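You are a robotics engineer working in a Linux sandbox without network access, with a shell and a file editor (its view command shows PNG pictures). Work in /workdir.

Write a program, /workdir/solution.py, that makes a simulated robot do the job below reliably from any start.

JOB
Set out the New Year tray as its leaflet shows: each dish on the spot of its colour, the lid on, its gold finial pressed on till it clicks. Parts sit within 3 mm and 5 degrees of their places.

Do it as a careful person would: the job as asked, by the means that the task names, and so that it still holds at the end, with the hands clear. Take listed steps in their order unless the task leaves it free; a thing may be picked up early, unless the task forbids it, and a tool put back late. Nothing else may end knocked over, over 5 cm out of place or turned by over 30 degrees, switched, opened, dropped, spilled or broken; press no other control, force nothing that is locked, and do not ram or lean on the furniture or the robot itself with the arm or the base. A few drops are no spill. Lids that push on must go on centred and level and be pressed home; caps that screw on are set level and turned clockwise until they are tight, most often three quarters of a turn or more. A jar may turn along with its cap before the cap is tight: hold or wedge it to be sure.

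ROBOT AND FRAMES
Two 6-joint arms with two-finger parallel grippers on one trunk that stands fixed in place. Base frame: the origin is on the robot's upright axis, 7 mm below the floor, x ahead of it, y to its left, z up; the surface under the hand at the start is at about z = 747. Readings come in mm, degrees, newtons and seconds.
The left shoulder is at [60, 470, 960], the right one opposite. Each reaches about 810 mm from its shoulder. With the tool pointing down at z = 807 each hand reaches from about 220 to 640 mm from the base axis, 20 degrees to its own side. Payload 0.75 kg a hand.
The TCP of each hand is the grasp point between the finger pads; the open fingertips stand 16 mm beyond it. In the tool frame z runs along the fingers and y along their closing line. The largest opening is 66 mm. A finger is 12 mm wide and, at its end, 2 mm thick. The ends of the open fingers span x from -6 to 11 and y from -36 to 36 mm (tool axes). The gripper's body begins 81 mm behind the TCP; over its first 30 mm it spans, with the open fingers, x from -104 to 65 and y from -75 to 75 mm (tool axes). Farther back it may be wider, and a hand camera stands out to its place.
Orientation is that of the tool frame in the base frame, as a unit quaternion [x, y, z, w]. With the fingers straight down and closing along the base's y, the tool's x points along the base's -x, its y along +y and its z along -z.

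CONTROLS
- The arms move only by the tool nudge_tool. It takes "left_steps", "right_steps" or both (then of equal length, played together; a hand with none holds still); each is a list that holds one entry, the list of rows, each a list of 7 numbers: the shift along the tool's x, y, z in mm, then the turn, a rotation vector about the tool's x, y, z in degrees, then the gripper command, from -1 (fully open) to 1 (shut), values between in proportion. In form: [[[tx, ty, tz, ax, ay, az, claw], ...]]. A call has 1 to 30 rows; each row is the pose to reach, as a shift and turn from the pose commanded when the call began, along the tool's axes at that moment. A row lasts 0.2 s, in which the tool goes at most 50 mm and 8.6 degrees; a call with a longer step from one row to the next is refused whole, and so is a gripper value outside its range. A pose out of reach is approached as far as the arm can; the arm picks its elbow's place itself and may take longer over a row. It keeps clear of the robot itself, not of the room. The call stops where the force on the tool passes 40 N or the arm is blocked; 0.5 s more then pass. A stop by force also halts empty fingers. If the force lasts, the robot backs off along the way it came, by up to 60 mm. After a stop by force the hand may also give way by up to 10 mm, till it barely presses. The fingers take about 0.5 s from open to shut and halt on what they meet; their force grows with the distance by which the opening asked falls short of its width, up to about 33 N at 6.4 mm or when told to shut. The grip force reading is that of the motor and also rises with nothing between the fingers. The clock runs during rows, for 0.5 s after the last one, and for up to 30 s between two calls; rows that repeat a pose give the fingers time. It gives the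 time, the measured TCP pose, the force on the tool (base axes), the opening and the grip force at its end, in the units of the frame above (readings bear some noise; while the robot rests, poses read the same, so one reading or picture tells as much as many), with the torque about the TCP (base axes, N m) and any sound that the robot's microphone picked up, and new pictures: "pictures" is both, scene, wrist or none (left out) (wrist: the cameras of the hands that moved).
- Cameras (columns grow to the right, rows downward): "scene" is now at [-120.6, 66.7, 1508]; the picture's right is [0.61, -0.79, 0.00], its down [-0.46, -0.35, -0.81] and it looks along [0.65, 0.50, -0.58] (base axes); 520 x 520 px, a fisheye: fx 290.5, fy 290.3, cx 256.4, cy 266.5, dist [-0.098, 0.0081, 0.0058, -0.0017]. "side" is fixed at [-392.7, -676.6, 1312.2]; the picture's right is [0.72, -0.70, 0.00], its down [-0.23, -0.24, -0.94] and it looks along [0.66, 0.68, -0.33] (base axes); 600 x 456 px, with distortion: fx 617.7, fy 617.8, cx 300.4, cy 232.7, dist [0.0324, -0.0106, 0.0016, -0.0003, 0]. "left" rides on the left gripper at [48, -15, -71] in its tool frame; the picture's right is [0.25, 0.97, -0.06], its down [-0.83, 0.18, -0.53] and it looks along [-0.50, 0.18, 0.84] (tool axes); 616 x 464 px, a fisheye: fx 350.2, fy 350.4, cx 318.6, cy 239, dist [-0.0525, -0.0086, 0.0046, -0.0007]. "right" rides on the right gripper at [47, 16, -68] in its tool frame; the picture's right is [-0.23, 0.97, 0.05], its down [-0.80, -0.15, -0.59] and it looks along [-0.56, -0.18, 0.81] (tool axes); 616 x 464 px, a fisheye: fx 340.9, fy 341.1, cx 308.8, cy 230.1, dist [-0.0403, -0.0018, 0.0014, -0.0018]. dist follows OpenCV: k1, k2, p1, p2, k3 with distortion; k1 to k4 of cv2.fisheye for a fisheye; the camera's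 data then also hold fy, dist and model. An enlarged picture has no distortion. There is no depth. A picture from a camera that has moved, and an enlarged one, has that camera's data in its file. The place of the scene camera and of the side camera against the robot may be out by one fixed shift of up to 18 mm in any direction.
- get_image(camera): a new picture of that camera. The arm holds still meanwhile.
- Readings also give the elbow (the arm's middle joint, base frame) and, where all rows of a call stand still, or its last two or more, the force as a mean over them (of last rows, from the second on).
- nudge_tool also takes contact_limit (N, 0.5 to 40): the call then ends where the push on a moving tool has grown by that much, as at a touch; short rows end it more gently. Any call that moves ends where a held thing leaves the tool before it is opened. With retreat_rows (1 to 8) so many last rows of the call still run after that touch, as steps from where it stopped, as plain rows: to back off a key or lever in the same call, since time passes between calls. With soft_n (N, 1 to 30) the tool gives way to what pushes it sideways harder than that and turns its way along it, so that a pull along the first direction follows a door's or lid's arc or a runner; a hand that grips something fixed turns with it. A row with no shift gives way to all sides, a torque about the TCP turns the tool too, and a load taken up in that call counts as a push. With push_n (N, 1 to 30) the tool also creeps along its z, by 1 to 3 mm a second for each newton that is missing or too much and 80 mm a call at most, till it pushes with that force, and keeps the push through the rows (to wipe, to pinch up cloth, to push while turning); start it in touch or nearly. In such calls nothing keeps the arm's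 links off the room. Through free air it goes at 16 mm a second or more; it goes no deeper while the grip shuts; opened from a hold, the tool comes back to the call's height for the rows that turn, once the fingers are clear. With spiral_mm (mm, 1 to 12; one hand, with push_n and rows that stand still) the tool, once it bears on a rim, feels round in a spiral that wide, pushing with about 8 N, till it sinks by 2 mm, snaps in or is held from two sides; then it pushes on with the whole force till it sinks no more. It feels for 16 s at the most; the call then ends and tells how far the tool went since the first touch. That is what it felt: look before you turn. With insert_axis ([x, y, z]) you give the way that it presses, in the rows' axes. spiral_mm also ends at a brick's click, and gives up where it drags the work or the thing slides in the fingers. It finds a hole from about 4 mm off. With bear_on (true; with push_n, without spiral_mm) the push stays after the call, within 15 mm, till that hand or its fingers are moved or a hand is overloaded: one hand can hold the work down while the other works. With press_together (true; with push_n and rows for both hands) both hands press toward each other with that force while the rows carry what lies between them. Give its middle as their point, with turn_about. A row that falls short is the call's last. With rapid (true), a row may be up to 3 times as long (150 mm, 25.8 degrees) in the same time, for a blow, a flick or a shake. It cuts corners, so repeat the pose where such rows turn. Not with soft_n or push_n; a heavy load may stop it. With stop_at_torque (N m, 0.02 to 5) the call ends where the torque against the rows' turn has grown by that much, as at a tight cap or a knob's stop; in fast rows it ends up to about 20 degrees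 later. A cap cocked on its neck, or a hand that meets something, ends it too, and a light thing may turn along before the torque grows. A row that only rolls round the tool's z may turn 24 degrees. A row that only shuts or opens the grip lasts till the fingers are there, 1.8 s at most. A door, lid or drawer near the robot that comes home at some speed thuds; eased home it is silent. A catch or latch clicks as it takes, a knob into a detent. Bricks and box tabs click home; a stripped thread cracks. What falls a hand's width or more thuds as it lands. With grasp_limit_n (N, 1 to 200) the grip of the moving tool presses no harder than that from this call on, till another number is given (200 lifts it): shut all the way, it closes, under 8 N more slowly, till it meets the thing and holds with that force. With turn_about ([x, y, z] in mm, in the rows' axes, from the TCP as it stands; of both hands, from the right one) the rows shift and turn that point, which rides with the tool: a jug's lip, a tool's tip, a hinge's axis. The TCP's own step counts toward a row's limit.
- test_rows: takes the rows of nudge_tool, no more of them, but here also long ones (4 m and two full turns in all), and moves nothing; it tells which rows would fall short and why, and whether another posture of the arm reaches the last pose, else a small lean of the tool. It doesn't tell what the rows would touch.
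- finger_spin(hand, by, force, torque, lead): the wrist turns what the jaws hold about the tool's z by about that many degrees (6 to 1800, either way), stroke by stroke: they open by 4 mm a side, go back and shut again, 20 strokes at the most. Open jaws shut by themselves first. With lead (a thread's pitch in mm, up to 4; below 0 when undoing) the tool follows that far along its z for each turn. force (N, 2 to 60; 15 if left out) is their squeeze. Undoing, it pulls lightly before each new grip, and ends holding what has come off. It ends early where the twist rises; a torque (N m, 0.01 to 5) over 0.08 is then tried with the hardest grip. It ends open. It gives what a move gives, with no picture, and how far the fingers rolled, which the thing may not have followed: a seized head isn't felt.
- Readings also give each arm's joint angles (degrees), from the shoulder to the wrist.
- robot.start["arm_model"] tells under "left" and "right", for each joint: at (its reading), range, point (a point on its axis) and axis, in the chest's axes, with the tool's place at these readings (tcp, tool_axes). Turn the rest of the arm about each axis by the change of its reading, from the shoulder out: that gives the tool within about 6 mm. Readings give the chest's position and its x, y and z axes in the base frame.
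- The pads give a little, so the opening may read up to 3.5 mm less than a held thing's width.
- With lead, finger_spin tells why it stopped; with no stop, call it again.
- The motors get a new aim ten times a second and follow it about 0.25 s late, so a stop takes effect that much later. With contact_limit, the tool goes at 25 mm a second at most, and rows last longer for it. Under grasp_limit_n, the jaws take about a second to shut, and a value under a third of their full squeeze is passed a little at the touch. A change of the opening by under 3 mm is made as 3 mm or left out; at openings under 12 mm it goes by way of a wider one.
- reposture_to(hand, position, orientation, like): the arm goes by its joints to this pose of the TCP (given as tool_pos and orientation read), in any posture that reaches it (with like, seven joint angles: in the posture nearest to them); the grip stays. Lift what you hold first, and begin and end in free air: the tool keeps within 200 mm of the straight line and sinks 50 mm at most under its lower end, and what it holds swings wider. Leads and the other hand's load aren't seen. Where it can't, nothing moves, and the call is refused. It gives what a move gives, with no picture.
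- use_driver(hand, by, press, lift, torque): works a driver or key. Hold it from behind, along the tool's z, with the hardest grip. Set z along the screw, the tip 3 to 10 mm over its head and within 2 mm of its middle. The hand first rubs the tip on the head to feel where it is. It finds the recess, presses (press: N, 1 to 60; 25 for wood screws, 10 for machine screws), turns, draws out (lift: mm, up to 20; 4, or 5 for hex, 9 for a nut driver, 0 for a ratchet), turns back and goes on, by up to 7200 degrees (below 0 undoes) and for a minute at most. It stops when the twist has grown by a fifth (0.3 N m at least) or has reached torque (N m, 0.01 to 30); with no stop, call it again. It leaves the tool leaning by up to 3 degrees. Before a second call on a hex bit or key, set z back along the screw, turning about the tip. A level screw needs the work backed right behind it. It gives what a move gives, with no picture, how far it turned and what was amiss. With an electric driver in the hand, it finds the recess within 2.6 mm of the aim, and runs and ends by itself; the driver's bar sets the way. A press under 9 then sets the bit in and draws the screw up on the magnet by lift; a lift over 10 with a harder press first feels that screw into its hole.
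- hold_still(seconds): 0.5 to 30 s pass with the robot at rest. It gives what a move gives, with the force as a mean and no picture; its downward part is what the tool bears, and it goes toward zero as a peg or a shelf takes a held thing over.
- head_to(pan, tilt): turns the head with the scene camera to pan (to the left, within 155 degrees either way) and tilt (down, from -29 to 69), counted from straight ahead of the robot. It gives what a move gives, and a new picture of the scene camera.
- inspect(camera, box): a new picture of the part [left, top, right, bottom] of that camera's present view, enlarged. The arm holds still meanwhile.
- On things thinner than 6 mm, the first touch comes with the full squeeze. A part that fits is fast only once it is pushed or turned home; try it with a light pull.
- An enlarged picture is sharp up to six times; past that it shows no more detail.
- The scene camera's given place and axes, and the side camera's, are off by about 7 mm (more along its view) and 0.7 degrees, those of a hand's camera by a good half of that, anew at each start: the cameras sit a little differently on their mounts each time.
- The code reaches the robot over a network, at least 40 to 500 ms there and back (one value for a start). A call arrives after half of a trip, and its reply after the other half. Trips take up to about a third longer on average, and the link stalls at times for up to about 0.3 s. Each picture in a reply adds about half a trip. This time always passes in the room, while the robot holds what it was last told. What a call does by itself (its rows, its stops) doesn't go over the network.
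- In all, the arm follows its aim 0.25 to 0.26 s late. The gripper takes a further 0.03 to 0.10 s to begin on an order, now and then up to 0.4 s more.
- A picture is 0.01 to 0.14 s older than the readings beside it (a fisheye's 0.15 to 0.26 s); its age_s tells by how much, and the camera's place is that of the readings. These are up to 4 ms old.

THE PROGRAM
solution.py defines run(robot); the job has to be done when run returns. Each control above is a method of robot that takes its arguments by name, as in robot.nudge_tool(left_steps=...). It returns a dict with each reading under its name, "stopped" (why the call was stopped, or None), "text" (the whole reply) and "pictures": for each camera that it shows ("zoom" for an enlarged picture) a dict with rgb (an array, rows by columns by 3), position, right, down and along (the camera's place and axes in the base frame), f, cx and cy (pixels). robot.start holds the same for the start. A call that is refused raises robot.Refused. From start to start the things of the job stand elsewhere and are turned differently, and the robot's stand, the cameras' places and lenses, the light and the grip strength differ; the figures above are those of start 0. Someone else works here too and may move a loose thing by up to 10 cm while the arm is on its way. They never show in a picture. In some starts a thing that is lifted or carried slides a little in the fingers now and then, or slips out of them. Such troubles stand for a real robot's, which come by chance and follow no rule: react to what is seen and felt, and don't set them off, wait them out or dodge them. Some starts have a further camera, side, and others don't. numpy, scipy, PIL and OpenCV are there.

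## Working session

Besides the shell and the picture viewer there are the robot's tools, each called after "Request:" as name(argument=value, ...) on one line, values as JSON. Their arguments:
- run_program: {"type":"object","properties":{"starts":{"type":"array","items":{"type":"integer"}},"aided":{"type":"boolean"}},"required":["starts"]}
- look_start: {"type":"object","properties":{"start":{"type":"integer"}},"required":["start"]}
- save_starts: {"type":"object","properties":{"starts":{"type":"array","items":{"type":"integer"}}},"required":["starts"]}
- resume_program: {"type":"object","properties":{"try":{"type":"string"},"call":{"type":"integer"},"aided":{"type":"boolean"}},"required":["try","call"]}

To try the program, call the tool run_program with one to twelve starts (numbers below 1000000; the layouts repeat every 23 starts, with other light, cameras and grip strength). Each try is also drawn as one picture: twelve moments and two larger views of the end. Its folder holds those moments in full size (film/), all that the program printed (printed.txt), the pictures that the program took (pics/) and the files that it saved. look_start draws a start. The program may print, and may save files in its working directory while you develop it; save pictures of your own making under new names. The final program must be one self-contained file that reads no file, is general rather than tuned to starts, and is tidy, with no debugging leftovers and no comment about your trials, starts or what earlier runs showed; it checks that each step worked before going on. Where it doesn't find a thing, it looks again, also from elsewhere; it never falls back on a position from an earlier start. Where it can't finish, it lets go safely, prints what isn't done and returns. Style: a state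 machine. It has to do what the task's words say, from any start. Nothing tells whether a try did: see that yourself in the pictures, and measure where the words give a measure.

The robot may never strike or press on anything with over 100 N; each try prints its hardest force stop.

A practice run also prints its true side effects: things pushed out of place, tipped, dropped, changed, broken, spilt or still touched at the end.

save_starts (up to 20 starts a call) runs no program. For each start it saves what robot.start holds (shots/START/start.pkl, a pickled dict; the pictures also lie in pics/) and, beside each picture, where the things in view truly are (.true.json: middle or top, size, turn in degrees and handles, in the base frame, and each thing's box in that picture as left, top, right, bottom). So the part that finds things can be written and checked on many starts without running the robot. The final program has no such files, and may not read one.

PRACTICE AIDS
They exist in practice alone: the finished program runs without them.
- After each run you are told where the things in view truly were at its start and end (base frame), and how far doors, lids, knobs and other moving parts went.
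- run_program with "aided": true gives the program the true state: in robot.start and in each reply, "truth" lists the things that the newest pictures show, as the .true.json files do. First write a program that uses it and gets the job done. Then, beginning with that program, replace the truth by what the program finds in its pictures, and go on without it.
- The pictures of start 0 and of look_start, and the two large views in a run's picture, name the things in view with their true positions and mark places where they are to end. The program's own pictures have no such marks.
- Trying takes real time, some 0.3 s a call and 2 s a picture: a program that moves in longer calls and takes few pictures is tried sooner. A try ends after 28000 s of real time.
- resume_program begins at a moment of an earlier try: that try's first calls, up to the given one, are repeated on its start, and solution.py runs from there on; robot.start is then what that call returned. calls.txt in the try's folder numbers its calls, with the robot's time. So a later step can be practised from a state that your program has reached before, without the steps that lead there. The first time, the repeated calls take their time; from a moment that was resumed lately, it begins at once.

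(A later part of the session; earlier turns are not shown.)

```bash
cd /workdir && cat src/c_vision.py
```

```text
# ---------------------------------------------------------------- vision

DIRECTIONS = 12
BLUR, FAINTEST_EDGE = 0.5, 6.0
UNSEEN_CREDIT = 0.25
SEARCH_YAWS = {"dish": (0, 360, 10.0), "tray": (0, 45, 5.0), "leaflet": (-24, 25, 1.5), "board": (-24, 25, 0.8)}

# match is the share of the visible outline that lies on edges of the picture.
Fit = namedtuple("Fit", "frame information match points")


def camera_of(picture):
    axes = np.transpose([picture["right"], picture["down"], picture["along"]])
    return pose(picture["position"], Rotation.from_matrix(axes).as_matrix())


def pixels_of(picture, points):
    """Where points, given in the camera's axes, appear in its picture."""
    x, y, z = np.moveaxis(points, -1, 0)
    zoom = 1 / np.maximum(z, 1e-6)
    if picture.get("model") == "fisheye":
        radius = np.hypot(x, y) + 1e-9
        angle = np.arctan2(radius, z)
        zoom = angle * np.polyval([*picture["dist"][::-1], 1], angle ** 2) / radius
    return np.stack([picture["cx"] + picture["f"] * zoom * x,
                     picture["cy"] + picture.get("fy", picture["f"]) * zoom * y], -1)


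def sampled(image, pixels, method=cv2.INTER_LINEAR):
    return cv2.remap(image, np.float32(pixels), None, method, borderMode=cv2.BORDER_REPLICATE)


def blended(pictures, slopes):
    """The colours that the pictures show in these directions, and whether they show them at all."""
    total = weights = 0
    for picture in pictures:
        source = pixels_of(picture, np.dstack([slopes, np.ones(slopes.shape[:2])]))
        border = np.minimum(source, np.array(picture["rgb"].shape[1::-1]) - 1 - source).min(-1)
        weight = np.float32(np.clip(border, 1e-4, 40))[..., None]
        total = total + weight * sampled(np.float32(picture["rgb"]), source, cv2.INTER_CUBIC)
        weights = weights + weight
    return total / weights, np.uint8(weights[..., 0] > 3)


def gradient_products(rgb):
    """The squares and the product of a picture's gradients across and down, summed over its colours."""
    xx = xy = yy = 0
    for channel in range(3):
        smooth = cv2.GaussianBlur(rgb[..., channel], (0, 0), BLUR)
        dx, dy = (cv2.Scharr(smooth, -1, *order, scale=1 / 32) for order in ((1, 0), (0, 1)))
        xx, xy, yy = xx + dx * dx, xy + dx * dy, yy + dy * dy
    return xx, xy, yy


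def edge_points(rgb, usable):
    """The pixels on a picture's longer edges, the exact places of the edges there, and the angles of their normals."""
    xx, xy, yy = gradient_products(rgb)
    strength = np.sqrt((xx + yy + np.hypot(xx - yy, 2 * xy)) / 2)
    lit = (usable > 0) & (strength > 0.05)
    row, column = np.nonzero(lit & (strength > max(FAINTEST_EDGE, 2.2 * np.median(strength[lit]))))
    angles = np.arctan2(*(cv2.GaussianBlur(m, (0, 0), 1.0)[row, column] for m in (2 * xy, xx - yy))) / 2
    pixels, normals, top = np.c_[column, row], np.c_[np.cos(angles), np.sin(angles)], strength[row, column]
    ahead, behind = (map_coordinates(strength, (pixels + way * normals).T[::-1], order=1) for way in (1, -1))
    crest = (top > ahead) & (top >= behind)
    chains = np.zeros_like(usable)
    chains[row[crest], column[crest]] = 1
    chains = cv2.connectedComponents(chains)[1][row, column]
    crest &= np.bincount(chains)[chains] >= 7
    places = pixels + normals * ((ahead - behind) / np.maximum(2 * (2 * top - ahead - behind), 1e-6))[:, None]
    return pixels[crest], places[crest], angles[crest]


class View:
    """Pictures from one place, joined into a picture without distortion, and its edges."""

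    def __init__(self, pictures, camera, focal, low, high):
        """low and high bound the view, as slopes to the right and down."""
        self.camera, self.focal, self.centre = camera, focal, -focal * np.asarray(low)
        self.size = np.int32(focal * np.subtract(high, low))
        columns = np.arange(self.size[0])
        strips = [blended(pictures, (np.stack(np.meshgrid(columns, rows), -1) - self.centre) / focal)
                  for rows in np.array_split(np.arange(self.size[1]), 16)]
        self.rgb, self.open = map(np.concatenate, zip(*strips))
        self.open[[0, -1]] = self.open[:, [0, -1]] = 0

    def pixels(self, points):
        points = moved(inv(self.camera), points)
        return self.centre + self.focal * points[..., :2] / np.maximum(points[..., 2:], 3)

    def blank(self, corners):
        """Leave out what a convex body covers."""
        outline = cv2.convexHull(np.int32(self.pixels(corners)))
        cv2.fillConvexPoly(self.open, outline, 0)
        cv2.polylines(self.open, [outline], True, 0, 7)

    def strike(self, part):
        """Leave out the edges that a part accounts for."""
        if part.kind == "leaflet":
            self.blank(part.outer(moved(PAGE, PAGE_CORNERS)))
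        elif part.kind in ("tray", "lid"):
            outline = self.outline([part])
            ends = [self.pixels(moved(part.frame, outline[:, :3] + way * outline[:, 3:])) for way in (-3, 3)]
            cv2.polylines(self.open, list(np.int32(np.stack(ends, 1) + 0.5)), False, 0, 3)
        else:
            self.blank(part.hull())

    def without(self, parts):
        """A copy of the view, with the edges left out that these parts account for."""
        rest = copy(self)
        rest.open = self.open.copy()
        for part in parts:
            rest.strike(part)
        return rest

    def drift(self, part, frame):
        """How far another pose of a part lies from its own, across the line of sight."""
        pixels = self.pixels(part.at(squared_up(part, frame)).hull()) - self.pixels(part.hull())
        return norm(pixels, axis=1).max() * norm(part.middle - self.camera[:3, 3]) / self.focal

    def shows(self, points):
        column, row = np.clip(np.int32(self.pixels(points)), 0, self.size - 1).T
        return self.open[row, column] > 0

    def colours(self, points):
        return sampled(self.rgb, self.pixels(points)[None])[0]

    @cached_property
    def edges(self):
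        """Edge points, and for each direction and pixel the number of the nearest one."""
        pixels, places, angles = edge_points(self.rgb, self.open)
        nearest = np.full((DIRECTIONS,) + self.open.shape, len(places), np.min_scalar_type(len(places)))
        for k in range(DIRECTIONS):
            chosen = np.flatnonzero(np.cos(2 * (angles - k * np.pi / DIRECTIONS)) > np.cos(np.radians(34)))
            if len(chosen):
                blank = np.ones_like(self.open)
                blank[pixels[chosen, 1], pixels[chosen, 0]] = 0
                labels = cv2.distanceTransformWithLabels(blank, cv2.DIST_L2, 3, labelType=cv2.DIST_LABEL_PIXEL)[1]
                nearest[k] = chosen[labels - 1]
        return np.float32(np.r_[places, [[-1e4, -1e4]]].T), nearest

    def compare(self, frames, outline):
        """Lay an outline over the picture in many poses, given in the camera's axes."""
        (columns, rows), nearest = self.edges
        frames, outline = np.float32(frames), np.float32(outline)
        levers, tangents = (np.moveaxis(frames[:, :3, :3] @ outline[:, k:k + 3].T, 1, 0) for k in (0, 3))
        points = levers + frames[:, :3, 3].T[..., None]
        depth = np.maximum(points[2], 3)
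        x, y = points[:2] / depth
        nx, ny = y * tangents[2] - tangents[1], tangents[0] - x * tangents[2]
        nx, ny = np.array([nx, ny]) / (np.sqrt(nx * nx + ny * ny) + 1e-9)
        u, v = float(self.centre[0]) + self.focal * x, float(self.centre[1]) + self.focal * y
        column, row = (np.int32(np.clip(w + 0.5, 0, size - 1)) for w, size in zip((u, v), self.size.tolist()))
        edge = nearest[np.int32(np.arctan2(ny, nx) * (DIRECTIONS / np.pi) + DIRECTIONS + 0.5) % DIRECTIONS, row, column]
        du, dv = columns[edge] - u, rows[edge] - v
        miss = du * nx + dv * ny
        square = miss ** 2 + np.maximum(abs(du * ny - dv * nx) - 1.5, 0) ** 2
        return self.open[row, column] > 0, square, miss, levers, (nx, ny, -nx * x - ny * y), self.focal / depth

    def credits(self, frames, outline, width):
        """How well each point of the outline lies on an edge in each pose, and whether it is seen."""
        seen, square, *_ = self.compare(frames, outline)
        return np.where(seen, np.exp(-0.5 * np.minimum(square / width ** 2, 30)), UNSEEN_CREDIT), seen

    def scores(self, frames, outline, width):
        batches = np.array_split(frames, len(frames) * len(outline) // 50000 + 1)
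        return np.concatenate([self.credits(batch, outline, width)[0].mean(1) for batch in batches])

    def pull(self, anchors, offsets, precision, outline, widths):
        """Draw poses toward the nearest edges, against a spring that holds them to their anchors."""
        for width in widths:
            seen, square, miss, levers, slope, zoom = self.compare(nudged(anchors, offsets), outline)
            slope = np.array(slope) * zoom
            jacobian = np.moveaxis(np.r_[slope, np.radians(np.cross(levers, slope, axis=0))], 0, 1)
            weights = seen / (1 + square / (2 * width) ** 2) ** 2 * (60 / len(outline) / width ** 2)
            weighted = np.float64(jacobian * weights[:, None])
            information = weighted @ np.float64(jacobian).transpose(0, 2, 1)
            offsets = offsets + solve(information + precision,
                                      weighted @ np.float64(miss)[..., None] - precision @ offsets[..., None])[..., 0]
        return offsets, information

    def outline(self, parts, others=(), frame=None):
        """The visible edges of parts, in the frame of the first, if that were at the given pose."""
        if frame is not None:
            parts = [part.at(frame @ inv(parts[0].frame) @ part.frame) for part in parts]
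        eye = self.camera[:3, 3]
        edges = np.vstack([part.edges(eye) for part in parts])
        for part in [*parts, *others]:
            edges = edges[~part.hides(edges[:, :3], eye)]
        return np.c_[moved(inv(parts[0].frame), edges[:, :3]), edges[:, 3:] @ parts[0].frame[:3, :3]]

    def even_outline(self, part, others=()):
        """The outline with only one of the points that fall together in the picture."""
        outline = self.outline([part], others)
        cells = self.pixels(moved(part.frame, outline[:, :3])) // 2.5
        return outline[np.sort(np.unique(cells @ [1, 10000], return_index=True)[1])]

    def fit(self, parts, doubt, others=(), tries=120):
        """Find the pose of the first part, with the rest riding on it, near where it is believed to be."""
        axes = np.kron(np.eye(2), self.camera[:3, :3])
        anchor, doubt = inv(self.camera) @ parts[0].frame, axes.T @ doubt @ axes
        precision, zoom = inv(doubt), self.focal / max(norm(anchor[:3, 3]), 60)

        def best(offsets, outline, width, count):
            strain = np.einsum("ki,ij,kj->k", offsets, precision, offsets)
            return offsets[np.argsort(0.001 * strain - self.scores(nudged(anchor, offsets), outline, width))[:count]]

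        def in_sight(offset):
            frame = self.camera @ nudged(anchor, offset)
            outline = self.outline(parts, others, frame)
            return outline[self.shows(moved(frame, outline[:, :3]))]

        outline = in_sight(np.zeros(6)) if tries <= 120 else self.outline(parts, others)
        if len(outline) < 12:
            return Fit(parts[0].frame, np.zeros((6, 6)), 0.0, 0)
        coarse = max(2.0, 1.5 * zoom)
        offsets = scatter(doubt, 12 * tries) * np.linspace(0, 2, 12 * tries)[:, None]
        offsets = best(offsets, thinned(outline, 60), 1.5 * coarse, tries)
        offsets = np.vstack([self.pull(anchor, batch, precision, thinned(outline, 110), np.geomspace(coarse, 1.2, 8))[0]
                             for batch in np.array_split(offsets, tries // 1000 + 1)])
        offsets = best(offsets, thinned(outline, 250), 1.2, 6)
        outline = in_sight(offsets[0])
        if len(outline) < 12:
            return Fit(parts[0].frame, np.zeros((6, 6)), 0.0, 0)
        shake = scatter(inv(precision + inv(spread(1.5, 2.5, 1.5, 1.5))), 24)
        offsets = self.pull(anchor, np.r_[offsets, offsets[0] + shake], precision, thinned(outline, 250), (2, 1.5, 1.2, 1, 0.8))[0]
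        fine = max(1.0, 0.7 * zoom)
        offsets, information = self.pull(anchor, best(offsets, outline, 0.9 * fine, 1), precision, outline,
                                         fine * np.array([0.8, 0.7, 0.6]))
        credits, seen = self.credits(nudged(anchor, offsets), outline, fine)
        return Fit(self.camera @ nudged(anchor, offsets[0]), axes @ information[0] @ axes.T,
                   credits[seen].sum() / max(seen.sum(), 20), seen.sum())

    def refit(self, parts, doubts, others, enough):
        """Fit within ever wider doubts till the match is enough. A pose farther off has to fit clearly better."""
        best = None
        for doubt in doubts:
            fit = self.fit(parts, doubt, others, int(np.clip(4 * np.trace(doubt), 60, 4000)))
            if best is None or fit.match > best.match + 0.12:
                best = fit
            if best.match > enough:
                break
        return best

    def search(self, part, places, count, lean=0.0):
        """Rough poses of a part that stands at about one of the places, the likeliest first."""
        places = places[self.shows(places + part.height * UP)]
        if not len(places):
            return []
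        eye, zoom = self.camera[:3, 3], self.focal / norm(places.mean(0) - self.camera[:3, 3])
        if part.kind in SEARCH_YAWS:
            stances = (upright(places, yaw) for yaw in np.arange(*SEARCH_YAWS[part.kind]))
            outline = part.shape.creases * np.repeat([part.scale, 1], 3)
            outline = outline[outline[:, 2] > (0.99 * part.height if part.kind == "dish" else 0)]
        else:
            stances = [upright(places, heading((places - eye).T))]
            outline = self.outline([part.at(stances[0][norm(places - places.mean(0), axis=1).argmin()])])
        chance, frames, scores = np.random.default_rng(0), np.zeros((0, 4, 4)), []
        for batch in stances:
            batch = inv(self.camera) @ batch @ pose(rotation=turn(lean * bearing(chance.uniform(0, 360, len(batch)))))
            frames, scores = np.r_[frames, batch], np.r_[scores, self.scores(batch, thinned(outline, 14), 2.5 * zoom)]
            kept = np.argsort(-scores)[:20000]
            frames, scores = frames[kept], scores[kept]
        frames = frames[np.argsort(-self.scores(frames, thinned(outline, 50), 2.5 * zoom))[:1500]]
        frames = self.drawn(frames, thinned(outline, 50), spread(4, lean / 2, lean / 2, 6), zoom)
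        return likeliest(self.camera @ frames, self.scores(frames, thinned(outline, 150), max(zoom, 1)), count)

    def search_fallen(self, part, middles):
        """Rough poses of a part that lies, however it is turned, with its middle at about one of these points."""
        middles = middles[self.shows(middles)]
        if not len(middles):
            return []
        chance, zoom, rough = np.random.default_rng(0), self.focal / norm(middles.mean(0) - self.camera[:3, 3]), []
        for lean in np.interp(np.linspace(0, 1, 3000 if part.kind == "dish" else 400), (0, 0.1, 0.6, 1), (0, 12, 45, 100)):
            rotation = turn(lean * bearing(chance.uniform(0, 360))) @ turn(chance.uniform(0, 360) * UP)
            stance = pose(chance.uniform(-3, 3, 3) - part.height / 2 * rotation[:, 2], rotation)
            outline = self.even_outline(part.at(pose(middles.mean(0)) @ stance))
            frames = inv(self.camera) @ pose(middles) @ stance
            frames = frames[np.argsort(-self.scores(frames, thinned(outline, 16), 2.5 * zoom))[:60]]
            scores = self.scores(frames, thinned(outline, 60), 2.5 * zoom)
            rough.append((scores.max(), frames[[scores.argmax()]], thinned(outline, 80)))
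        rough.sort(key=lambda entry: -entry[0])
        return [self.camera @ self.drawn(frame, outline, spread(8, 10, 7, 7), zoom)[0] for _, frame, outline in rough[:500]]

    def evidence(self, part, others=()):
        """How much speaks for a part's pose, from 0 to 1, whichever way it is turned."""
        outline, frame = self.even_outline(part, others), inv(self.camera) @ part.frame
        return self.credits(frame[None], outline, max(self.focal / norm(frame[:3, 3]), 1))[0].sum() / (len(outline) + 10)

    def drawn(self, frames, outline, doubt, zoom):
        """Rough poses, given in the camera's axes, drawn onto the nearest edges."""
        axes = np.kron(np.eye(2), self.camera[:3, :3])
        widths = zoom * np.array([2.5, 2, 1.5, 1.2, 1])
        return nudged(frames, self.pull(frames, np.zeros((len(frames), 6)), inv(axes.T @ doubt @ axes), outline, widths)[0])


def likeliest(frames, scores, count):
    """The poses with the best scores, no two of them in the same place."""
    frames, found = np.array(frames)[np.argsort(scores)[::-1]], []
    while len(frames) and len(found) < count:
        found.append(frames[0])
        frames = frames[apart(frames, frames[0]) > 12]
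    return found


def joined(pictures, camera):
    """One view made of enlarged pictures."""
    slopes = np.vstack([(np.array([[0, 0], p["rgb"].shape[1::-1]]) - [p["cx"], p["cy"]]) / p["f"] for p in pictures])
    return View(pictures, camera, 1100.0, slopes.min(0), slopes.max(0))


def squared_up(part, frame):
    """A round part shows no turn about its axis, so it keeps the one that it had."""
    if part.kind in ("tray", "dish"):
        return frame
    return frame @ upright([0, 0, 0], yaw_of(inv(frame) @ part.frame))


def thinned(rows, count):
    return rows[np.linspace(0, len(rows) - 1, min(count, len(rows))).astype(int)]


def scatter(doubt, count):
    """Random nudges with this covariance."""
    variances, axes = np.linalg.eigh(doubt)
    return np.random.default_rng(0).normal(size=(count, 6)) * np.sqrt(abs(variances)) @ axes.T
```

```bash
cd /workdir && cat src/d_arm.py
```

```text
# ---------------------------------------------------------------- arms

FULL_OPENING = 66.0
ROW_TURN = 7.0
RUN_UP = 14.0


class Linkage:
    """Kinematics of an arm. Joints: azimuth, shoulder, elbow bend, roll, wrist bend, spin."""

    AXES = (2, 1, 1, 2, 1, 2)

    def __init__(self, model, chest):
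        real = [k for k, (low, high) in enumerate(model["range"]) if high > low]
        points = moved(chest, np.array(model["point"])[real])
        axes = np.array(model["axis"])[real] @ chest[:3, :3].T
        rotation = Rotation.from_matrix(np.transpose(model["tool_axes"])).as_matrix()
        tool = chest @ pose(model["tcp"], rotation)
        self.shoulder = points[1]
        self.upper = norm(points[2] - points[1])
        self.fore = norm(points[4] - points[2])
        self.hand = norm(tool[:3, 3] - points[4])
        joints = self.joints(tool)
        signs = np.sign((self.jacobian(joints)[3:].T * axes).sum(1))
        ends = joints[:, None] + signs[:, None] * (np.array(model["range"]) - np.array(model["at"])[:, None])[real]
        self.low, self.high = ends.min(1), ends.max(1)
        self.low[[2, 4]] = 8.0, 12.0

    def frames(self, joints):
        frame, result = pose(self.shoulder), []
        for axis, angle, link in zip(self.AXES, joints, (0, self.upper, self.fore, 0, 0, self.hand)):
            result.append(frame)
            rotation = turn(np.eye(3)[axis] * angle)
            frame = frame @ pose(link * rotation[:, 2], rotation)
        return result + [frame]

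    def tool(self, joints):
        return self.frames(joints)[-1]

    def jacobian(self, joints):
        """Shift and turn of the tool for one degree of each joint."""
        *frames, tool = self.frames(joints)
        axes = np.array([frame[:3, axis] for frame, axis in zip(frames, self.AXES)])
        levers = tool[:3, 3] - np.array([frame[:3, 3] for frame in frames])
        return np.r_[np.radians(np.cross(axes, levers)).T, axes.T]

    def joints(self, tools):
        """Elbow-up postures for tool poses; the arm is stretched where they are too far."""
        x, y, z = (tools[..., :3, 3] - self.hand * tools[..., :3, 2] - self.shoulder).T
        cosine = (x * x + y * y + z * z - self.upper ** 2 - self.fore ** 2) / (2 * self.upper * self.fore)
        elbow = np.arccos(np.clip(cosine, -1, 1))
        shoulder = np.arctan2(np.hypot(x, y), z) - np.arctan2(
            self.fore * np.sin(elbow), self.upper + self.fore * np.cos(elbow))
        azimuth = np.arctan2(y, x)
        forearm = (turn(np.multiply.outer(np.degrees(azimuth), UP))
                   @ turn(np.multiply.outer(np.degrees(shoulder + elbow), [0, 1, 0])))
        w = np.einsum("...ki,...kj->ij...", forearm, tools[..., :3, :3])
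        wrist = np.arctan2(w[1, 2], w[0, 2]), np.arccos(np.clip(w[2, 2], -1, 1)), np.arctan2(w[2, 1], -w[2, 0])
        return np.degrees([azimuth, shoulder, elbow, *wrist]).T

    def margin(self, joints):
        """Room left to the nearest joint limit; a degree of the shoulder counts most."""
        return (np.minimum(joints - self.low, self.high - joints) * [1, 4, 1, 1, 1, 1.5]).min(-1)

    def loads(self, joints):
        """Rough gravity torque on each joint, with 1 for the shoulder of a stretched arm."""
        *frames, tool = self.frames(joints)
        shoulder, elbow, wrist = (frames[k][:3, 3] for k in (1, 2, 4))
        weights = ((1, 0.35, (shoulder + elbow) / 2), (2, 0.35, (elbow + wrist) / 2),
                   (5, 0.3, 0.6 * wrist + 0.4 * tool[:3, 3]))
        torques = np.zeros(6)
        for last, weight, place in weights:
            for k in range(1, last + 1):
                lever, axis = place - frames[k][:3, 3], frames[k][:3, self.AXES[k]]
                torques[k] += weight * (lever[0] * axis[1] - lever[1] * axis[0])
        return torques / 400


class Deviation:
    """Learns how far the tool truly lies from its reading, as a Gaussian process over postures."""

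    WANDER = spread(1.0, 1.0, 0.35, 0.35)
    PLAY = spread(0.5, 0.4, 0.15, 0.2)
    REACH = np.array([25, 25, 40, 25, 30, 90.0])

    def __init__(self, linkage):
        self.linkage = linkage
        self.sightings = []
        self.recent = np.zeros(6)

    def causes(self, joints):
        """Effect on the tool of joint offsets, sag and a misplaced base, one column for each."""
        jacobian = self.linkage.jacobian(joints)
        lever = self.linkage.tool(joints)[:3, 3] - self.linkage.shoulder
        base_turn = np.r_[np.radians(np.cross(np.eye(3), lever)).T, np.eye(3)]
        return np.c_[jacobian * [1.0, 1.0, 1.5, 2.5, 2.5, 2.5],
                     jacobian * self.linkage.loads(joints) * [0, 1.0, 2.0, 10, 10, 0],
                     np.eye(6)[:, :3] * 6.0, base_turn * 0.4]

    def kernel(self, these, those):
        gaps = (np.array([s[0] for s in these])[:, None] - np.array([s[0] for s in those])) / self.REACH
        near = np.exp(-0.5 * (gaps ** 2).sum(2))
        return np.vstack([s[1] for s in these]) @ np.vstack([s[1] for s in those]).T + np.kron(near, self.WANDER)

    def covariance(self, sightings):
        result = self.kernel(sightings, sightings)
        for k, sighting in enumerate(sightings):
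            result[6 * k:6 * k + 6, 6 * k:6 * k + 6] += self.PLAY + sighting[3]
        return result

    def learn(self, joints, error, doubt):
        """Take in an error that was seen with so much doubt."""
        expected, own = self.at(joints), self.doubt(joints)
        self.sightings = [s for s in self.sightings[-69:] if norm((s[0] - joints) / self.REACH) > 0.12]
        self.sightings.append((joints, self.causes(joints), error, doubt))
        self.precision = inv(self.covariance(self.sightings))
        self.weights = self.precision @ np.concatenate([s[2] for s in self.sightings])
        self.recent = np.zeros(6)
        self.recent = expected + own @ solve(own + doubt, error - expected) - self.at(joints)

    def at(self, joints):
        if not self.sightings:
            return np.zeros(6)
        fading = np.exp(-0.5 * norm((joints - self.sightings[-1][0]) / self.REACH) ** 2)
        return self.kernel([(joints, self.causes(joints))], self.sightings) @ self.weights + fading * self.recent

    def doubt(self, joints):
        unseen = spread(5, 5, 3, 3)
        if not self.sightings:
            return unseen
        here = [(joints, self.causes(joints))]
        link = self.kernel(here, self.sightings)
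        return inv(inv(self.kernel(here, here) - link @ self.precision @ link.T + self.PLAY) + inv(unseen))


class Arm:
    """One arm: keeps track of its commanded pose and makes up for the friction of its joints."""

    PARKED = np.array([0, 0, 70, 0, 110, 0.0])
    LEAST_STEPS = np.array([0.04, 0.08, 0.08, 0.1, 0.1, 0.25])
    # Degrees that each joint gives under one newton metre.
    SOFTNESS = np.array([0.25, 0.2, 0.25, 0.65, 0.65, 0.65])
    # First guess at how far the command leads each joint while that turns back and forward.
    LAGS = np.array([[-0.14, -1.6, -0.6, -0.15, -0.15, -0.2], [0.14, -0.35, -0.15, 0.15, 0.15, 0.2]])
    LAG_DOUBTS = np.array([0.06, 0.15, 0.1, 0.06, 0.06, 0.1])

    def __init__(self, robot, side):
        start = robot.start
        self.robot, self.side = robot, side
        chest = pose(start["chest position"], np.transpose(start["chest axes"]))
        self.linkage = Linkage(start["arm_model"][side], chest)
        self.deviation = Deviation(self.linkage)
        self.clicks = 0
        self.note(start)
        self.command, self.command_known = self.reading, False
        self.opening, self.lags = FULL_OPENING, self.LAGS.copy()

    def note(self, reply):
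        rotation = Rotation.from_quat(reply[self.side + "_orientation"]).as_matrix()
        self.reply, self.reading = reply, pose(reply[self.side + "_tool_pos"], rotation)
        self.gap = reply[self.side + "_finger_gap"]
        self.force = np.array(reply.get(self.side + "_mean force", reply[self.side + "_force"]))
        self.clicks += any(sound in str(reply.get("heard")) for sound in ("snap", "click"))

    @property
    def joints(self):
        return self.linkage.joints(self.reading)

    @property
    def tool(self):
        """Where the tool truly is, as far as that is known."""
        return nudged(self.reading, self.deviation.at(self.joints))

    def posture(self, tool):
        """The joint readings at which the tool truly has this pose."""
        joints = self.linkage.joints(tool)
        for _ in range(3):
            joints = self.linkage.joints(nudged(tool, -self.deviation.at(joints)))
        return joints

    def play(self, commands, **options):
        """Send commanded poses as rows."""
        claw = 1 - 2 * self.opening / FULL_OPENING
        while commands:
            rows = []
            for command in commands[:30]:
                step = inv(self.command) @ command
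                rows.append([*map(float, step[:3, 3]), *map(float, turn_vector(step)), float(claw)])
                if norm(rows[-1][3:6]) > 165:
                    break
            self.note(self.robot.nudge_tool(**{self.side + "_steps": [rows]}, **options))
            self.command, commands = commands[len(rows) - 1], commands[len(rows):]
            if self.reply["stopped"] or "out of reach" in self.reply["text"]:
                self.command, self.command_known = self.at_ease() if self.reply["stopped"] else self.reading, False
                raise Setback(f"the {self.side} arm stopped: {self.reply['stopped'] or 'out of reach'}")

    def regain_command(self):
        """Give the arm, in free air, a commanded pose that is known again."""
        if self.command_known:
            return
        target = self.linkage.tool(np.clip(self.joints, self.linkage.low + 2, self.linkage.high - 2))
        self.note(self.robot.reposture_to(
            hand=self.side, position=target[:3, 3].tolist(),
            orientation=Rotation.from_matrix(target[:3, :3]).as_quat().tolist(),
            like=list(self.reply[self.side + "_joint angles"])))
        self.command, self.command_known = target, not self.reply["stopped"]

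    def lag_scale(self, joints):
        """The shoulder's friction grows with its load."""
        return np.array([1, 0.25 + max(self.linkage.loads(joints)[1], 0), 1, 1, 1, 1])

    def lag(self):
        return (self.linkage.joints(self.command) - self.joints) / self.lag_scale(self.joints)

    def follow(self, path, free=True):
        """Move through postures, one for each row, leading each joint by what it will trail."""
        linkage = self.linkage
        lag, anchor, run, commands = self.lag(), self.joints, np.zeros(6), [self.command]
        for joints in path:
            step = joints - anchor
            moving = abs(step) > self.LEAST_STEPS
            run = np.where(moving, np.where(step * run > 0, run + step, step), run)
            anchor = np.where(moving, joints, anchor)
            usual = np.where(step > 0, self.lags[1], self.lags[0])
            straining = ((lag - usual) * step > 0) & (abs(run) < 0.6)
            lag = np.where(moving & ~straining, usual, lag)
            aim = np.clip(joints + lag * self.lag_scale(joints), linkage.low + 0.5, linkage.high - 0.5)
            last, change = commands[-1], difference(linkage.tool(aim), commands[-1])
            parts = int(max(norm(change[:3]) / 48, norm(change[3:]) / 8.3)) + 1
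            commands += [nudged(last, change * (k + 1) / parts) for k in range(parts)]
        self.play(commands[1:] + commands[-1:])
        if free and self.command_known:
            self.learn_lags(run, self.lag() - lag)

    def learn_lags(self, run, excess):
        """Go mainly by the tool's position, which the robot aims for more exactly than its orientation."""
        jacobian = self.linkage.jacobian(self.joints) * self.lag_scale(self.joints)
        weighted = jacobian.T / np.square([0.4, 0.4, 0.4, 0.35, 0.35, 0.35]) @ jacobian
        change = solve(weighted + np.diag(self.LAG_DOUBTS ** -2), weighted @ excess)
        for k in np.flatnonzero(abs(run) > 0.5):
            self.lags[int(run[k] > 0), k] += 0.6 * np.clip(change[k], -0.4, 0.4)

    def paced(self, postures, stride):
        """One posture for each row on the way through the given ones, with a gentle start and end."""
        postures = np.array([self.joints, *postures])
        tools = [self.linkage.tool(joints) for joints in postures]
        steps = np.array([difference(after, before) for before, after in zip(tools, tools[1:])])
        rows = np.max([norm(steps[:, :3], axis=1) / stride, norm(steps[:, 3:], axis=1) / ROW_TURN,
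                       abs(np.diff(postures, axis=0)).max(1) / ROW_TURN], 0)
        rows = np.r_[0, np.cumsum(rows)]
        speeds = np.r_[0.35, 0.7, np.ones(max(int(rows[-1] - 1.1), 0)), 0.7, 0.35] if rows[-1] > 1 else np.ones(2)
        return np.transpose([np.interp(np.cumsum(speeds) / speeds.sum() * rows[-1], rows, angles) for angles in postures.T])

    def line(self, start, end):
        """Postures on the straight line between two true tool poses."""
        change = difference(end, start)
        count = int(max(norm(change[:3]) / 12, norm(change[3:]) / 8)) + 1
        return [self.posture(nudged(start, change * (k + 1) / count)) for k in range(count)]

    def move(self, tool, stride, free=True):
        self.follow(self.paced(self.line(self.tool, tool), stride), free)

    def travel(self, tool, floor):
        """Take the empty hand to a pose; it swings over with the TCP no lower than the floor."""
        def above(frame):
            return raised(frame, max(floor - frame[2, 3], 0))

        if not self.command_known:
            self.move(above(self.tool), 15)
            self.regain_command()
        swing = np.linspace(self.posture(above(self.tool)), self.posture(above(tool)), 12)
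        swing = [self.posture(above(nudged(self.linkage.tool(joints), self.deviation.at(joints)))) for joints in swing]
        self.follow(self.paced(self.line(self.tool, above(self.tool)) + swing, 35))
        if tool[2, 3] < floor:
            self.move(tool, 14)

    def park(self, floor):
        """Hold the hand high, out of the head camera's way."""
        if abs(self.joints - self.PARKED).max() > 5:
            self.travel(nudged(self.linkage.tool(self.PARKED), self.deviation.at(self.PARKED)), floor)

    def settle(self, tool, tolerance, points=FINGERTIP[None]):
        """Go to a pose, and try again until points that ride on the tool are in place.

        The joints stick and slip over short ways, so each new try takes a run-up from above.
        """
        for attempt in range(5):
            errors = moved(self.tool, points) - moved(tool, points)
            error = max(norm(errors[:, :2], axis=1).max(), abs(errors[:, 2]).max() / 2)
            if error < tolerance * (1 + 0.15 * attempt) or attempt == 4:
                return error
            start = self.tool if errors[:, 2].min() > 4 else raised(tool, RUN_UP)
            self.follow(self.paced(self.line(self.tool, start) + self.line(start, tool), 6))

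    def bear_down(self, newtons):
        """Press straight down harder by about this much."""
        torques = -newtons * np.degrees(self.linkage.jacobian(self.joints)[2]) / 1000
        self.play([self.linkage.tool(self.linkage.joints(self.command) + self.SOFTNESS * torques)] * 3)

    def at_ease(self):
        """The commanded pose in which the arm stays where it is and presses on nothing."""
        return self.linkage.tool(self.joints + self.lags.mean(0) * self.lag_scale(self.joints))

    def relax(self):
        self.play([self.at_ease()] * 3)

    def set_opening(self, opening):
        self.opening = opening
        self.play([self.command] * 3)
```

```bash
cd /workdir && cat src/e_table.py src/f_eyes.py
```

```text
# ---------------------------------------------------------------- the things on the table

WORK_ZONE = (200, 800), (-300, 810)
TABLE_HEIGHT = 752.0
COLOURS = {"green": (0.26, 0.51, 0.23), "white": (0.36, 0.33, 0.31),
           "blue": (0.18, 0.30, 0.52), "yellow": (0.54, 0.40, 0.06)}
WALLS = {"dish": np.vstack([loop_edges(inset(DISH_CORNERS, depth) + z * UP)[:, :3]
                            for depth, z in ((WALL, 24), (WALL, 27), (WALL, 30), (0, 30))]),
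         "cup": np.vstack([circle(CUP_RADIUS - CUP_WALL) + z * UP for z in (22, 26, 30)])}
WANTED = Counter({("lid", ""): 1, ("cup", ""): 1, **{("dish", colour): 2 for colour in COLOURS}, ("finial", ""): 1})


def colour_misfits(samples):
    """Within what distance of each of the named colours most of the samples lie."""
    hues = samples / (samples.sum(1, keepdims=True) + 1e-6)
    return np.quantile(norm(hues[:, None] - np.array(list(COLOURS.values())), axis=2), 0.65, axis=0)


def shared_out(misfits, times):
    """Names for patches of colour, each name used so many times."""
    return [list(COLOURS)[k // times] for k in linear_sum_assignment(np.repeat(misfits, times, 1))[1]]


def colour_of(view, part, others):
    """The colour of a dish's walls. The other parts have none to tell them apart, but the cup has to be golden."""
    if part.kind not in WALLS:
        return ""
    walls = part.outer(WALLS[part.kind])
    walls = walls[view.shows(walls)]
    for other in (part, *others):
        walls = walls[~other.hides(walls, view.camera[:3, 3])]
    if len(walls) < 10:
        return "unseen"
    misfits = colour_misfits(view.colours(walls))
    if part.kind == "cup":
        return "" if misfits[list(COLOURS).index("yellow")] < 0.27 else "other"
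    return list(COLOURS)[misfits.argmin()] if misfits.min() < 0.2 else "other"


def disc(radius, across=11):
    points = grid(*[np.linspace(-radius, radius, across)] * 2)
    return points[norm(points, axis=1) <= radius]


def zone_places(height, spacing):
    return grid(*[np.arange(low, high, spacing) for low, high in WORK_ZONE], [height])


def find_tray(view):
    """The empty tray, its scale chosen so that it stands at about the height of the table."""
    eye, found = view.camera[:3, 3], []
    for scale in (0.9, 0.95, 1.0, 1.05, 1.1):
        tray = Part("tray", np.eye(4), scale)
        for frame in view.search(tray, zone_places(TABLE_HEIGHT, 6), 1):
            ray = np.r_[unit(frame[:3, 3] - eye), 0, 0, 0]
            found.append((view.fit([tray.at(frame)], spread(3, 3, 1, 3) + 30 ** 2 * np.outer(ray, ray)), tray))
    fit, tray = max(found, key=lambda pair: pair[0].match)
    if fit.match < 0.55:
        return None
    ratio = (TABLE_HEIGHT - eye[2]) / (fit.frame[2, 3] - eye[2])
    return replace(tray, frame=pose(eye + ratio * (fit.frame[:3, 3] - eye), fit.frame[:3, :3]), scale=ratio * tray.scale)


class Table:
    """The tray, the board, the leaflet and the loose parts, as they were last seen."""

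    def __init__(self, view, tray):
        self.tray, self.scale, self.level = tray, tray.scale, tray.frame[2, 3]
        self.parts, self.lost = [], {}
        patch = np.pad(disc(0.6 * SPOT_RADIUS), ((0, 0), (0, 1))) + TRAY_FLOOR * UP
        self.spots = shared_out([colour_misfits(view.colours(tray.outer(patch + SPOT_CIRCLE * bearing(45 * k))))
                                 for k in range(8)], 2)
        self.board = self.leaflet = self.order = None

    def find_fixture(self, view, kind, offsets, doubt):
        """The board or the leaflet, at about one of these offsets from the tray."""
        model = Part(kind, np.eye(4), 1.0)
        fits = [view.fit([model.at(frame)], doubt) for frame in view.search(model, self.tray.frame[:3, 3] + offsets, 4)]
        fit = max(fits, key=lambda fit: fit.match, default=None)
        return model.at(fit.frame) if fit and fit.match > 0.35 else None

    def find_board(self, view):
        offsets = grid(np.arange(-120, 120, 5), np.arange(-270, 270, 5), [-BOARD_THICKNESS])
        self.board = self.find_fixture(view, "board", offsets, spread(8, 6, 0.6, 1.5))

    def read_leaflet(self, view):
        """Find the leaflet behind the tray, and read the order of the dishes from its steps 3 to 6."""
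        offsets = grid(np.arange(110, 330, 6), np.arange(-200, 200, 6), [-5])
        self.leaflet = self.find_fixture(view, "leaflet", offsets, spread(10, 6, 1.5, 2))
        if self.leaflet:
            page, patch, misfits = self.leaflet.frame @ PAGE, np.pad(disc(8), ((0, 0), (1, 0))), []
            paper = np.median(view.colours(moved(page, patch + [0, -100, PAGE_ROWS[0] + 15])), 0)
            for step in range(2, 6):
                icon = patch + [0, PAGE_COLUMNS[step % 5 + 1] + 14, PAGE_ROWS[step // 5] - 13]
                misfits.append(colour_misfits(view.colours(moved(page, icon)) / paper))
            dishes = [("dish", colour) for colour in shared_out(np.square(misfits), 1)]
            self.order = [("cup", ""), *dishes, ("lid", ""), ("finial", "")]

    def having(self, kind, colour=""):
        return [part for part in self.parts if (part.kind, part.colour) == (kind, colour)]

    def besides(self, *parts):
        return [other for other in (self.tray, *self.parts) if other not in parts]

    def obstacles(self, part):
        return [*filter(None, (self.board, self.leaflet)), *self.besides(part)]

    def missing(self):
        return WANTED - Counter((part.kind, part.colour) for part in self.parts)

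    def lose(self, part):
        """Take note that a part is no longer where it was."""
        self.parts.remove(part)
        self.lost[part.kind, part.colour] = part

    def places(self, part):
        """The poses in which a part would be in its place."""
        floor = raised(self.tray.frame, TRAY_FLOOR * self.scale)
        if part.kind == "dish":
            return [floor @ upright(SLOT_CIRCLE * self.scale * bearing(45 * k), 45 * k)
                    for k, colour in enumerate(self.spots) if colour == part.colour]
        if part.kind == "finial":
            return [raised(lid.frame, FLANGE_TOP * self.scale) for lid in self.having("lid") if self.in_place(lid)]
        return [floor]

    def sits_at(self, part, place):
        offset = inv(place) @ part.frame
        return (norm(offset[:2, 3]) < 4 and abs(offset[2, 3]) < 2.5 and tilt_of(offset) < 4
                and (part.kind != "dish" or abs(yaw_of(offset)) < 6))

    def in_place(self, part):
        return any(self.sits_at(part, place) for place in self.places(part))

    def free_places(self, part):
        return [place for place in self.places(part)
                if not any(self.sits_at(twin, place) for twin in self.having(part.kind, part.colour) if twin is not part)]

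    def tray_group(self, *without):
        return [self.tray] + [part for part in self.parts if part not in without and self.in_place(part)]

    def open_steps(self):
        return [step for step in self.order or WANTED if sum(map(self.in_place, self.having(*step))) < WANTED[step]]

    def rested(self, view, part, others, flat):
        """A camera tells distance poorly, so slide the part along the line of sight till it rests on something.

        Standing flat, it needs support under much of its foot; tilted, under any point. On the tray it may
        rest at many heights, so from afar its distance stays in doubt there.
        """
        if flat:
            part = part.at(upright(part.frame[:3, 3], yaw_of(part.frame)))
        ray = part.frame[:3, 3] - view.camera[:3, 3]
        shifts = np.linspace(-0.08, 0.08, 321)[:, None] * ray
        points = part.hull() + shifts[:, None]
        ground = self.level + TRAY_FLOOR * self.scale * (self.tray.beside(points) < 8)
        if self.board:
            ground -= BOARD_THICKNESS * (self.board.beside(points) > 0)
        for other in others:
            if other.frame[2, 3] < part.frame[2, 3] + 10 and tilt_of(other.frame) < 4 and other is not self.tray:
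                top = other.frame[2, 3] + other.scale * other.shape.columns[0].top
                ground = np.maximum(ground, top * (other.beside(points) < -5))
        gaps, lowest = np.quantile(points[..., 2] - ground, (0.17, 0.05) if flat else (0, 0), axis=1)
        misfits = (gaps ** 2 + lowest ** 2) / 0.5 + (norm(shifts, axis=1) / 40) ** 2
        best, weights = misfits.argmin(), np.exp(misfits.min() - misfits)
        rivals = np.pad(shifts - shifts[best], ((0, 0), (0, 3)))
        doubt = (spread(2, 0.2, 0, 1.5) if flat else spread(5, 4, 3, 3)) + rivals.T * weights @ rivals / weights.sum()
        if norm(ray) > 500 and self.tray.beside(points[best]).min() < -5:
            doubt = doubt + spread(1, 1, 2, 1) + np.pad(np.outer(ray, ray), (0, 3)) / 40 ** 2
        return replace(part, frame=pose(shifts[best] - gaps[best] * UP) @ part.frame, doubt=doubt)

    def measure(self, view, part, doubt, tries=120):
        """Fit a part near its pose; it counts as standing flat unless a free pose fits clearly better."""
        others = self.besides(part)
        free = view.fit([part], doubt, others, tries)
        flat = view.fit([self.rested(view, part.at(free.frame), others, True)], spread(2, 0.5, 0.4, 2), others, 20)
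        standing = self.rested(view, part.at(flat.frame), others, True)
        level = abs(flat.frame[2, 3] - standing.frame[2, 3]) + part.radius * np.radians(tilt_of(flat.frame)) < 3.5
        if level and flat.match > (0.85 if tilt_of(free.frame) < 5 else 0.95) * free.match:
            return flat, standing
        if norm(free.frame[:3, 3] - view.camera[:3, 3]) < 300:
            return free, replace(part, frame=free.frame, doubt=spread(2, 2, 1.5, 1.5))
        return free, self.rested(view, part.at(free.frame), others, False)

    def confirm(self, view):
        """Follow the tray and the known parts; forget those that are no longer where they were."""
        group = self.tray_group()
        for doubt, tries in ((spread(3, 1, 0.3, 2), 120), (spread(40, 1, 0.3, 6), 3000)):
            fit = view.fit(group, doubt, self.besides(*group), tries)
            if fit.match > 0.5:
                break
        else:
            return False
        shift(group, upright([*fit.frame[:2, 3], self.level], yaw_of(fit.frame)))
        view.camera = self.tray.frame @ inv(fit.frame) @ view.camera
        covered = self.covered()
        for part in [part for part in self.parts if not (covered and part in group and part.kind in ("cup", "dish"))]:
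            fit, seen = self.measure(view, part, part.doubt + spread(2, 1, 3, 2), 40)
            drift = view.drift(part, fit.frame)
            if fit.match < 0.55 or colour_of(view, part.at(fit.frame), self.besides(part)) != part.colour:
                self.lose(part)
            elif drift > 7 or (part in group and drift > 3 and not self.in_place(seen)):
                part.frame, part.doubt = seen.frame, seen.doubt
            elif part not in group:
                part.doubt = part.doubt + spread(drift / 3, 0, 0, drift / 3)
        return True

    def covered(self):
        """Whether the lid or a fallen part may hide what is in the tray."""
        above = [part for part in self.parts if part.kind == "lid" or not self.in_place(part)]
        return bool(self.missing().keys() & self.lost) or any(self.tray.beside(part.hull()).min() < -5 for part in above)

    def discover(self, view):
        """Look for the missing parts: upright anywhere, then lying any way where they were lost, then tilted anywhere."""
        self.find_standing(view, [0], 0.74)
        for step in self.missing():
            if step in self.lost:
                self.find_fallen(view, self.lost[step])
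        self.find_standing(view, [0, 16], 0.6)

    def find_standing(self, view, leans, least):
        view = view.without([self.leaflet, *self.besides()])
        for kind in ("lid", "cup", "dish", "finial"):
            model, count = Part(kind, np.eye(4), self.scale), [step[0] for step in self.missing().elements()].count(kind)
            found = [self.measure(view, model.at(frame), spread(3, 1, 1, 4) + lean * spread(1.5, 2, 2, 2), 30 + 20 * lean)
                     for lean in leans if count for frame in view.search(model, zone_places(self.level, 5), 2 * count + 3, lean)]
            for fit, part in sorted(found, key=lambda pair: -pair[0].match):
                part.colour = colour_of(view, part, self.besides())
                fresh = view.shows(moved(part.frame, view.outline([part])[:, :3])).mean() > 0.5
                if fit.match > least and fresh and tilt_of(part.frame) < 35 and self.missing()[kind, part.colour]:
                    self.parts.append(part)
                    view.strike(part)

    def find_fallen(self, view, lost):
        others, twins = self.besides(), self.having(lost.kind, lost.colour)

        def evidence(part, hiding=()):
            known = any(norm(view.pixels(part.middle) - view.pixels(twin.middle)) < 25 for twin in twins)
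            return 0 if known or colour_of(view, part, hiding) != lost.colour else view.evidence(part, hiding)

        frames = view.search_fallen(lost, np.r_[lost.frame[:2, 3], self.level + 35] + np.pad(disc(95, 39), ((0, 0), (0, 1))))
        found = [self.measure(view, self.rested(view, lost.at(frame), others, False), spread(3, 5, 3, 3), 60)[1]
                 for frame in likeliest(frames, [evidence(lost.at(frame)) for frame in frames], 6)]
        best = max(found, key=lambda part: evidence(part, others), default=None)
        if best and evidence(best, others) > (0.66 if lost.kind == "finial" else 0.58):
            self.parts.append(best)

    def free_spots(self, part):
        """Places on the board where the part could be put down, however it is turned."""
        spots = zone_places(self.level, 10)
        spots = spots[self.board.beside(spots) < -0.8 * part.radius] if self.board else spots[:0]
        room = np.min([other.beside(spots) for other in (self.leaflet, *self.besides(part))], 0) - part.radius
        return spots[room > 4], room[room > 4]


def shift(group, frame):
    """Give the first part of a group a new pose; the rest ride along."""
    change = frame @ inv(group[0].frame)
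    for part in group:
        part.frame = change @ part.frame


# ---------------------------------------------------------------- cameras

DOWN = turn([0, 180, 0])


class Head:
    """The head camera. Its place is corrected once the hand has measured the tray."""

    AIMS = ((10, 50), (28, 42), (-6, 58))

    def __init__(self, robot):
        self.robot, self.aim, self.picture, self.correction = robot, None, None, np.eye(4)

    def turn_to(self, aim):
        if aim != self.aim:
            self.aim, self.picture = aim, self.robot.head_to(pan=aim[0], tilt=aim[1])["pictures"]["scene"]

    def view(self, *regions):
        """Enlarged pictures of regions, each given by points, as one view."""
        camera, pictures = self.correction @ camera_of(self.picture), []
        for points in regions:
            pixels = pixels_of(self.picture, moved(inv(camera), points))
            pixels = np.clip(pixels, 0, np.subtract(self.picture["rgb"].shape[1::-1], 1))
            box = [*map(int, pixels.min(0)), *map(int, pixels.max(0))]
            pictures.append(self.robot.inspect(camera="scene", box=box)["pictures"]["zoom"])
        return joined(pictures, camera)

    def overview(self):
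        (near, far), (right, left) = WORK_ZONE
        middle, breaks = (near + far) / 2, np.linspace(right, left, 4)
        return self.view(*[grid(ahead, (low - 15, high + 15), [TABLE_HEIGHT + 13])
                           for ahead in ((near, middle + 20), (middle - 20, far)) for low, high in zip(breaks, breaks[1:])])


class Hand(Arm):
    """An arm with its camera, whose mounting is measured against the fingertips that it sees."""

    def __init__(self, robot, side):
        super().__init__(robot, side)
        picture = robot.start["pictures"][side]
        self.bracket = inv(self.reading) @ camera_of(picture)
        axes = leverage(self.bracket, np.eye(4)) @ np.kron(np.eye(2), self.bracket[:3, :3])
        fingers = Part("fingers", np.eye(4), 1.0, shape=finger_shape(self.gap))
        fit = hand_view(picture, self.bracket).fit([fingers], axes @ spread(2.5, 4.5, 0.25, 0.25) @ axes.T, tries=200)
        self.mount = inv(fit.frame) @ self.bracket if fit.match > 0.7 else self.bracket

    def look(self):
        picture = self.robot.get_image(camera=self.side)["pictures"][self.side]
        self.reading = camera_of(picture) @ inv(self.bracket)
        view = hand_view(picture, self.mount)
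        for piece in finger_pieces(self.gap):
            view.blank(piece)
        view.camera = self.tool @ self.mount
        return view

    def overlook(self, spot, floor):
        """A look from high above a spot on the table, or as near to it as is easy to reach."""
        offset = (spot - self.linkage.shoulder) * [1, 1, 0]
        self.opening = FULL_OPENING
        self.travel(upright(spot, heading(offset)) @ pose([min(470 - norm(offset), 0), 0, 190], DOWN), floor)
        return self.look()

    def sight(self, view, group, others, slacks=()):
        """Find a group of parts, and share what is amiss out between their pose and the tool's.

        slacks are further doubts to be tried if the group is not where it was.
        """
        part, joints, tool = group[0], self.joints, self.tool
        lever = leverage(tool, part.frame)
        own = lever @ self.deviation.doubt(joints) @ lever.T
        reach = own + part.doubt + spread(1.5, 1.5, 0.5, 1)
        least = 0.48 if part.kind == "tray" else 0.6
        fit = view.refit(group, [reach + slack for slack in (0, *slacks)], others, least + 0.1)
        if fit.match < least or fit.points < 25 or colour_of(view, part.at(fit.frame), others) not in (part.colour, "unseen"):
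            return False
        surprise, noise = difference(squared_up(part, fit.frame), part.frame), noise_of(fit)
        doubt = part.doubt
        if surprise @ solve(own + doubt + noise, surprise) > 30:
            displaced = surprise * ([1, 1, 0, 0, 0, 1] if part.kind == "tray" else 1)
            doubt = doubt + np.diag(4 * displaced ** 2)
        gain, back = doubt @ inv(own + doubt + noise), inv(lever)
        self.deviation.learn(joints, self.deviation.at(joints) - back @ surprise, back @ (doubt + noise) @ back.T)
        shift(group, nudged(part.frame, gain @ surprise))
        part.doubt = doubt - gain @ doubt + spread(0.3, 0, 0, 0.15)
        view.camera = self.tool @ self.mount
        return True

    def grip_on(self, view, part, grip, others):
        """The tool's pose in the frame of the part that it holds, as the camera sees it."""
        tool = self.tool
        part = part.at(tool @ inv(grip))
        axes = leverage(tool @ pose(FINGERTIP - 5 * UP), part.frame) @ np.kron(np.eye(2), tool[:3, :3])
        play, *slides = (axes @ np.diag(np.square(sizes)) @ axes.T for sizes in (
            [0.8, 0.3, 0.7, 0.7, 1.2, 1.2], [3, 0.8, 3, 2, 5, 3], [6, 1, 5, 4, 14, 5]))
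        fit = view.refit([part], [play, *slides], others, 0.78)
        if fit.match < 0.45:
            raise Setback(f"the {part} is not to be seen in the fingers")
        surprise, noise = difference(squared_up(part, fit.frame), part.frame), noise_of(fit)
        play = play * max(1, surprise @ solve(play + noise, surprise) / 4)
        return inv(nudged(part.frame, play @ solve(play + noise, surprise))) @ tool

    def gauge(self, tray):
        """Look at the tray from near and far, which tells its true size and how the arm deviates."""
        offset = (tray.frame[:3, 3] - self.linkage.shoulder) * [1, 1, 0]
        stage, distance = upright(tray.frame[:3, 3], heading(offset)), norm(offset)
        looks = []
        for back, side, height, yaw in ((max(90, distance - 470), 0, 220, 0), (max(10, distance - 560), 0, 100, 0),
                                        (70, 70, 150, -60), (70, -70, 150, 60)):
            self.travel(stage @ upright([-back, side, height], yaw) @ pose(rotation=DOWN), tray.frame[2, 3] + 100)
            view = self.look()
            lever = leverage(self.tool, tray.frame)
            fit = view.fit([tray], spread(12, 8, 1, 2) + lever @ spread(5, 5, 3, 3) @ lever.T, tries=800)
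            if fit.match > 0.55:
                looks.append((self.reading, self.joints, inv(fit.frame) @ view.camera))
        if len(looks) < 2:
            raise Setback("the hand camera does not find the tray")

        def errors(x, y, z, yaw, percent):
            """How the arm deviated at each look, if the tray stood there and were so much larger."""
            cameras = [upright([x, y, z], yaw) @ pose(seen[:3, 3] * (1 + percent / 100), seen[:3, :3]) for *_, seen in looks]
            return np.concatenate([difference(camera @ inv(self.mount), look[0]) for camera, look in zip(cameras, looks)])

        noise, guess = spread(0.4, 0.6, 0.2, 0.1), np.r_[tray.frame[:3, 3], yaw_of(tray.frame), 0]
        slopes = np.transpose([errors(*guess + step) - errors(*guess) for step in np.eye(5)])
        weighted = slopes.T @ inv(self.deviation.covariance([(joints, self.deviation.causes(joints), None, noise)
                                                             for _, joints, _ in looks]))
        found = guess - solve(weighted @ slopes + np.diag(np.array([15, 15, 8, 1, 2]) ** -2.0), weighted @ errors(*guess))
        for (_, joints, _), error in zip(looks, errors(*found).reshape(-1, 6)):
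            self.deviation.learn(joints, error, noise)
        return Part("tray", upright(found[:3], found[3]), tray.scale * (1 + found[4] / 100), doubt=spread(0.5, 0, 0, 0.3))


def hand_view(picture, camera):
    return View([picture], camera, 330.0, (-1.25, -0.85), (1.25, 0.8))


def noise_of(fit):
    return 10 * inv(fit.information + 0.01 * np.eye(6))
```

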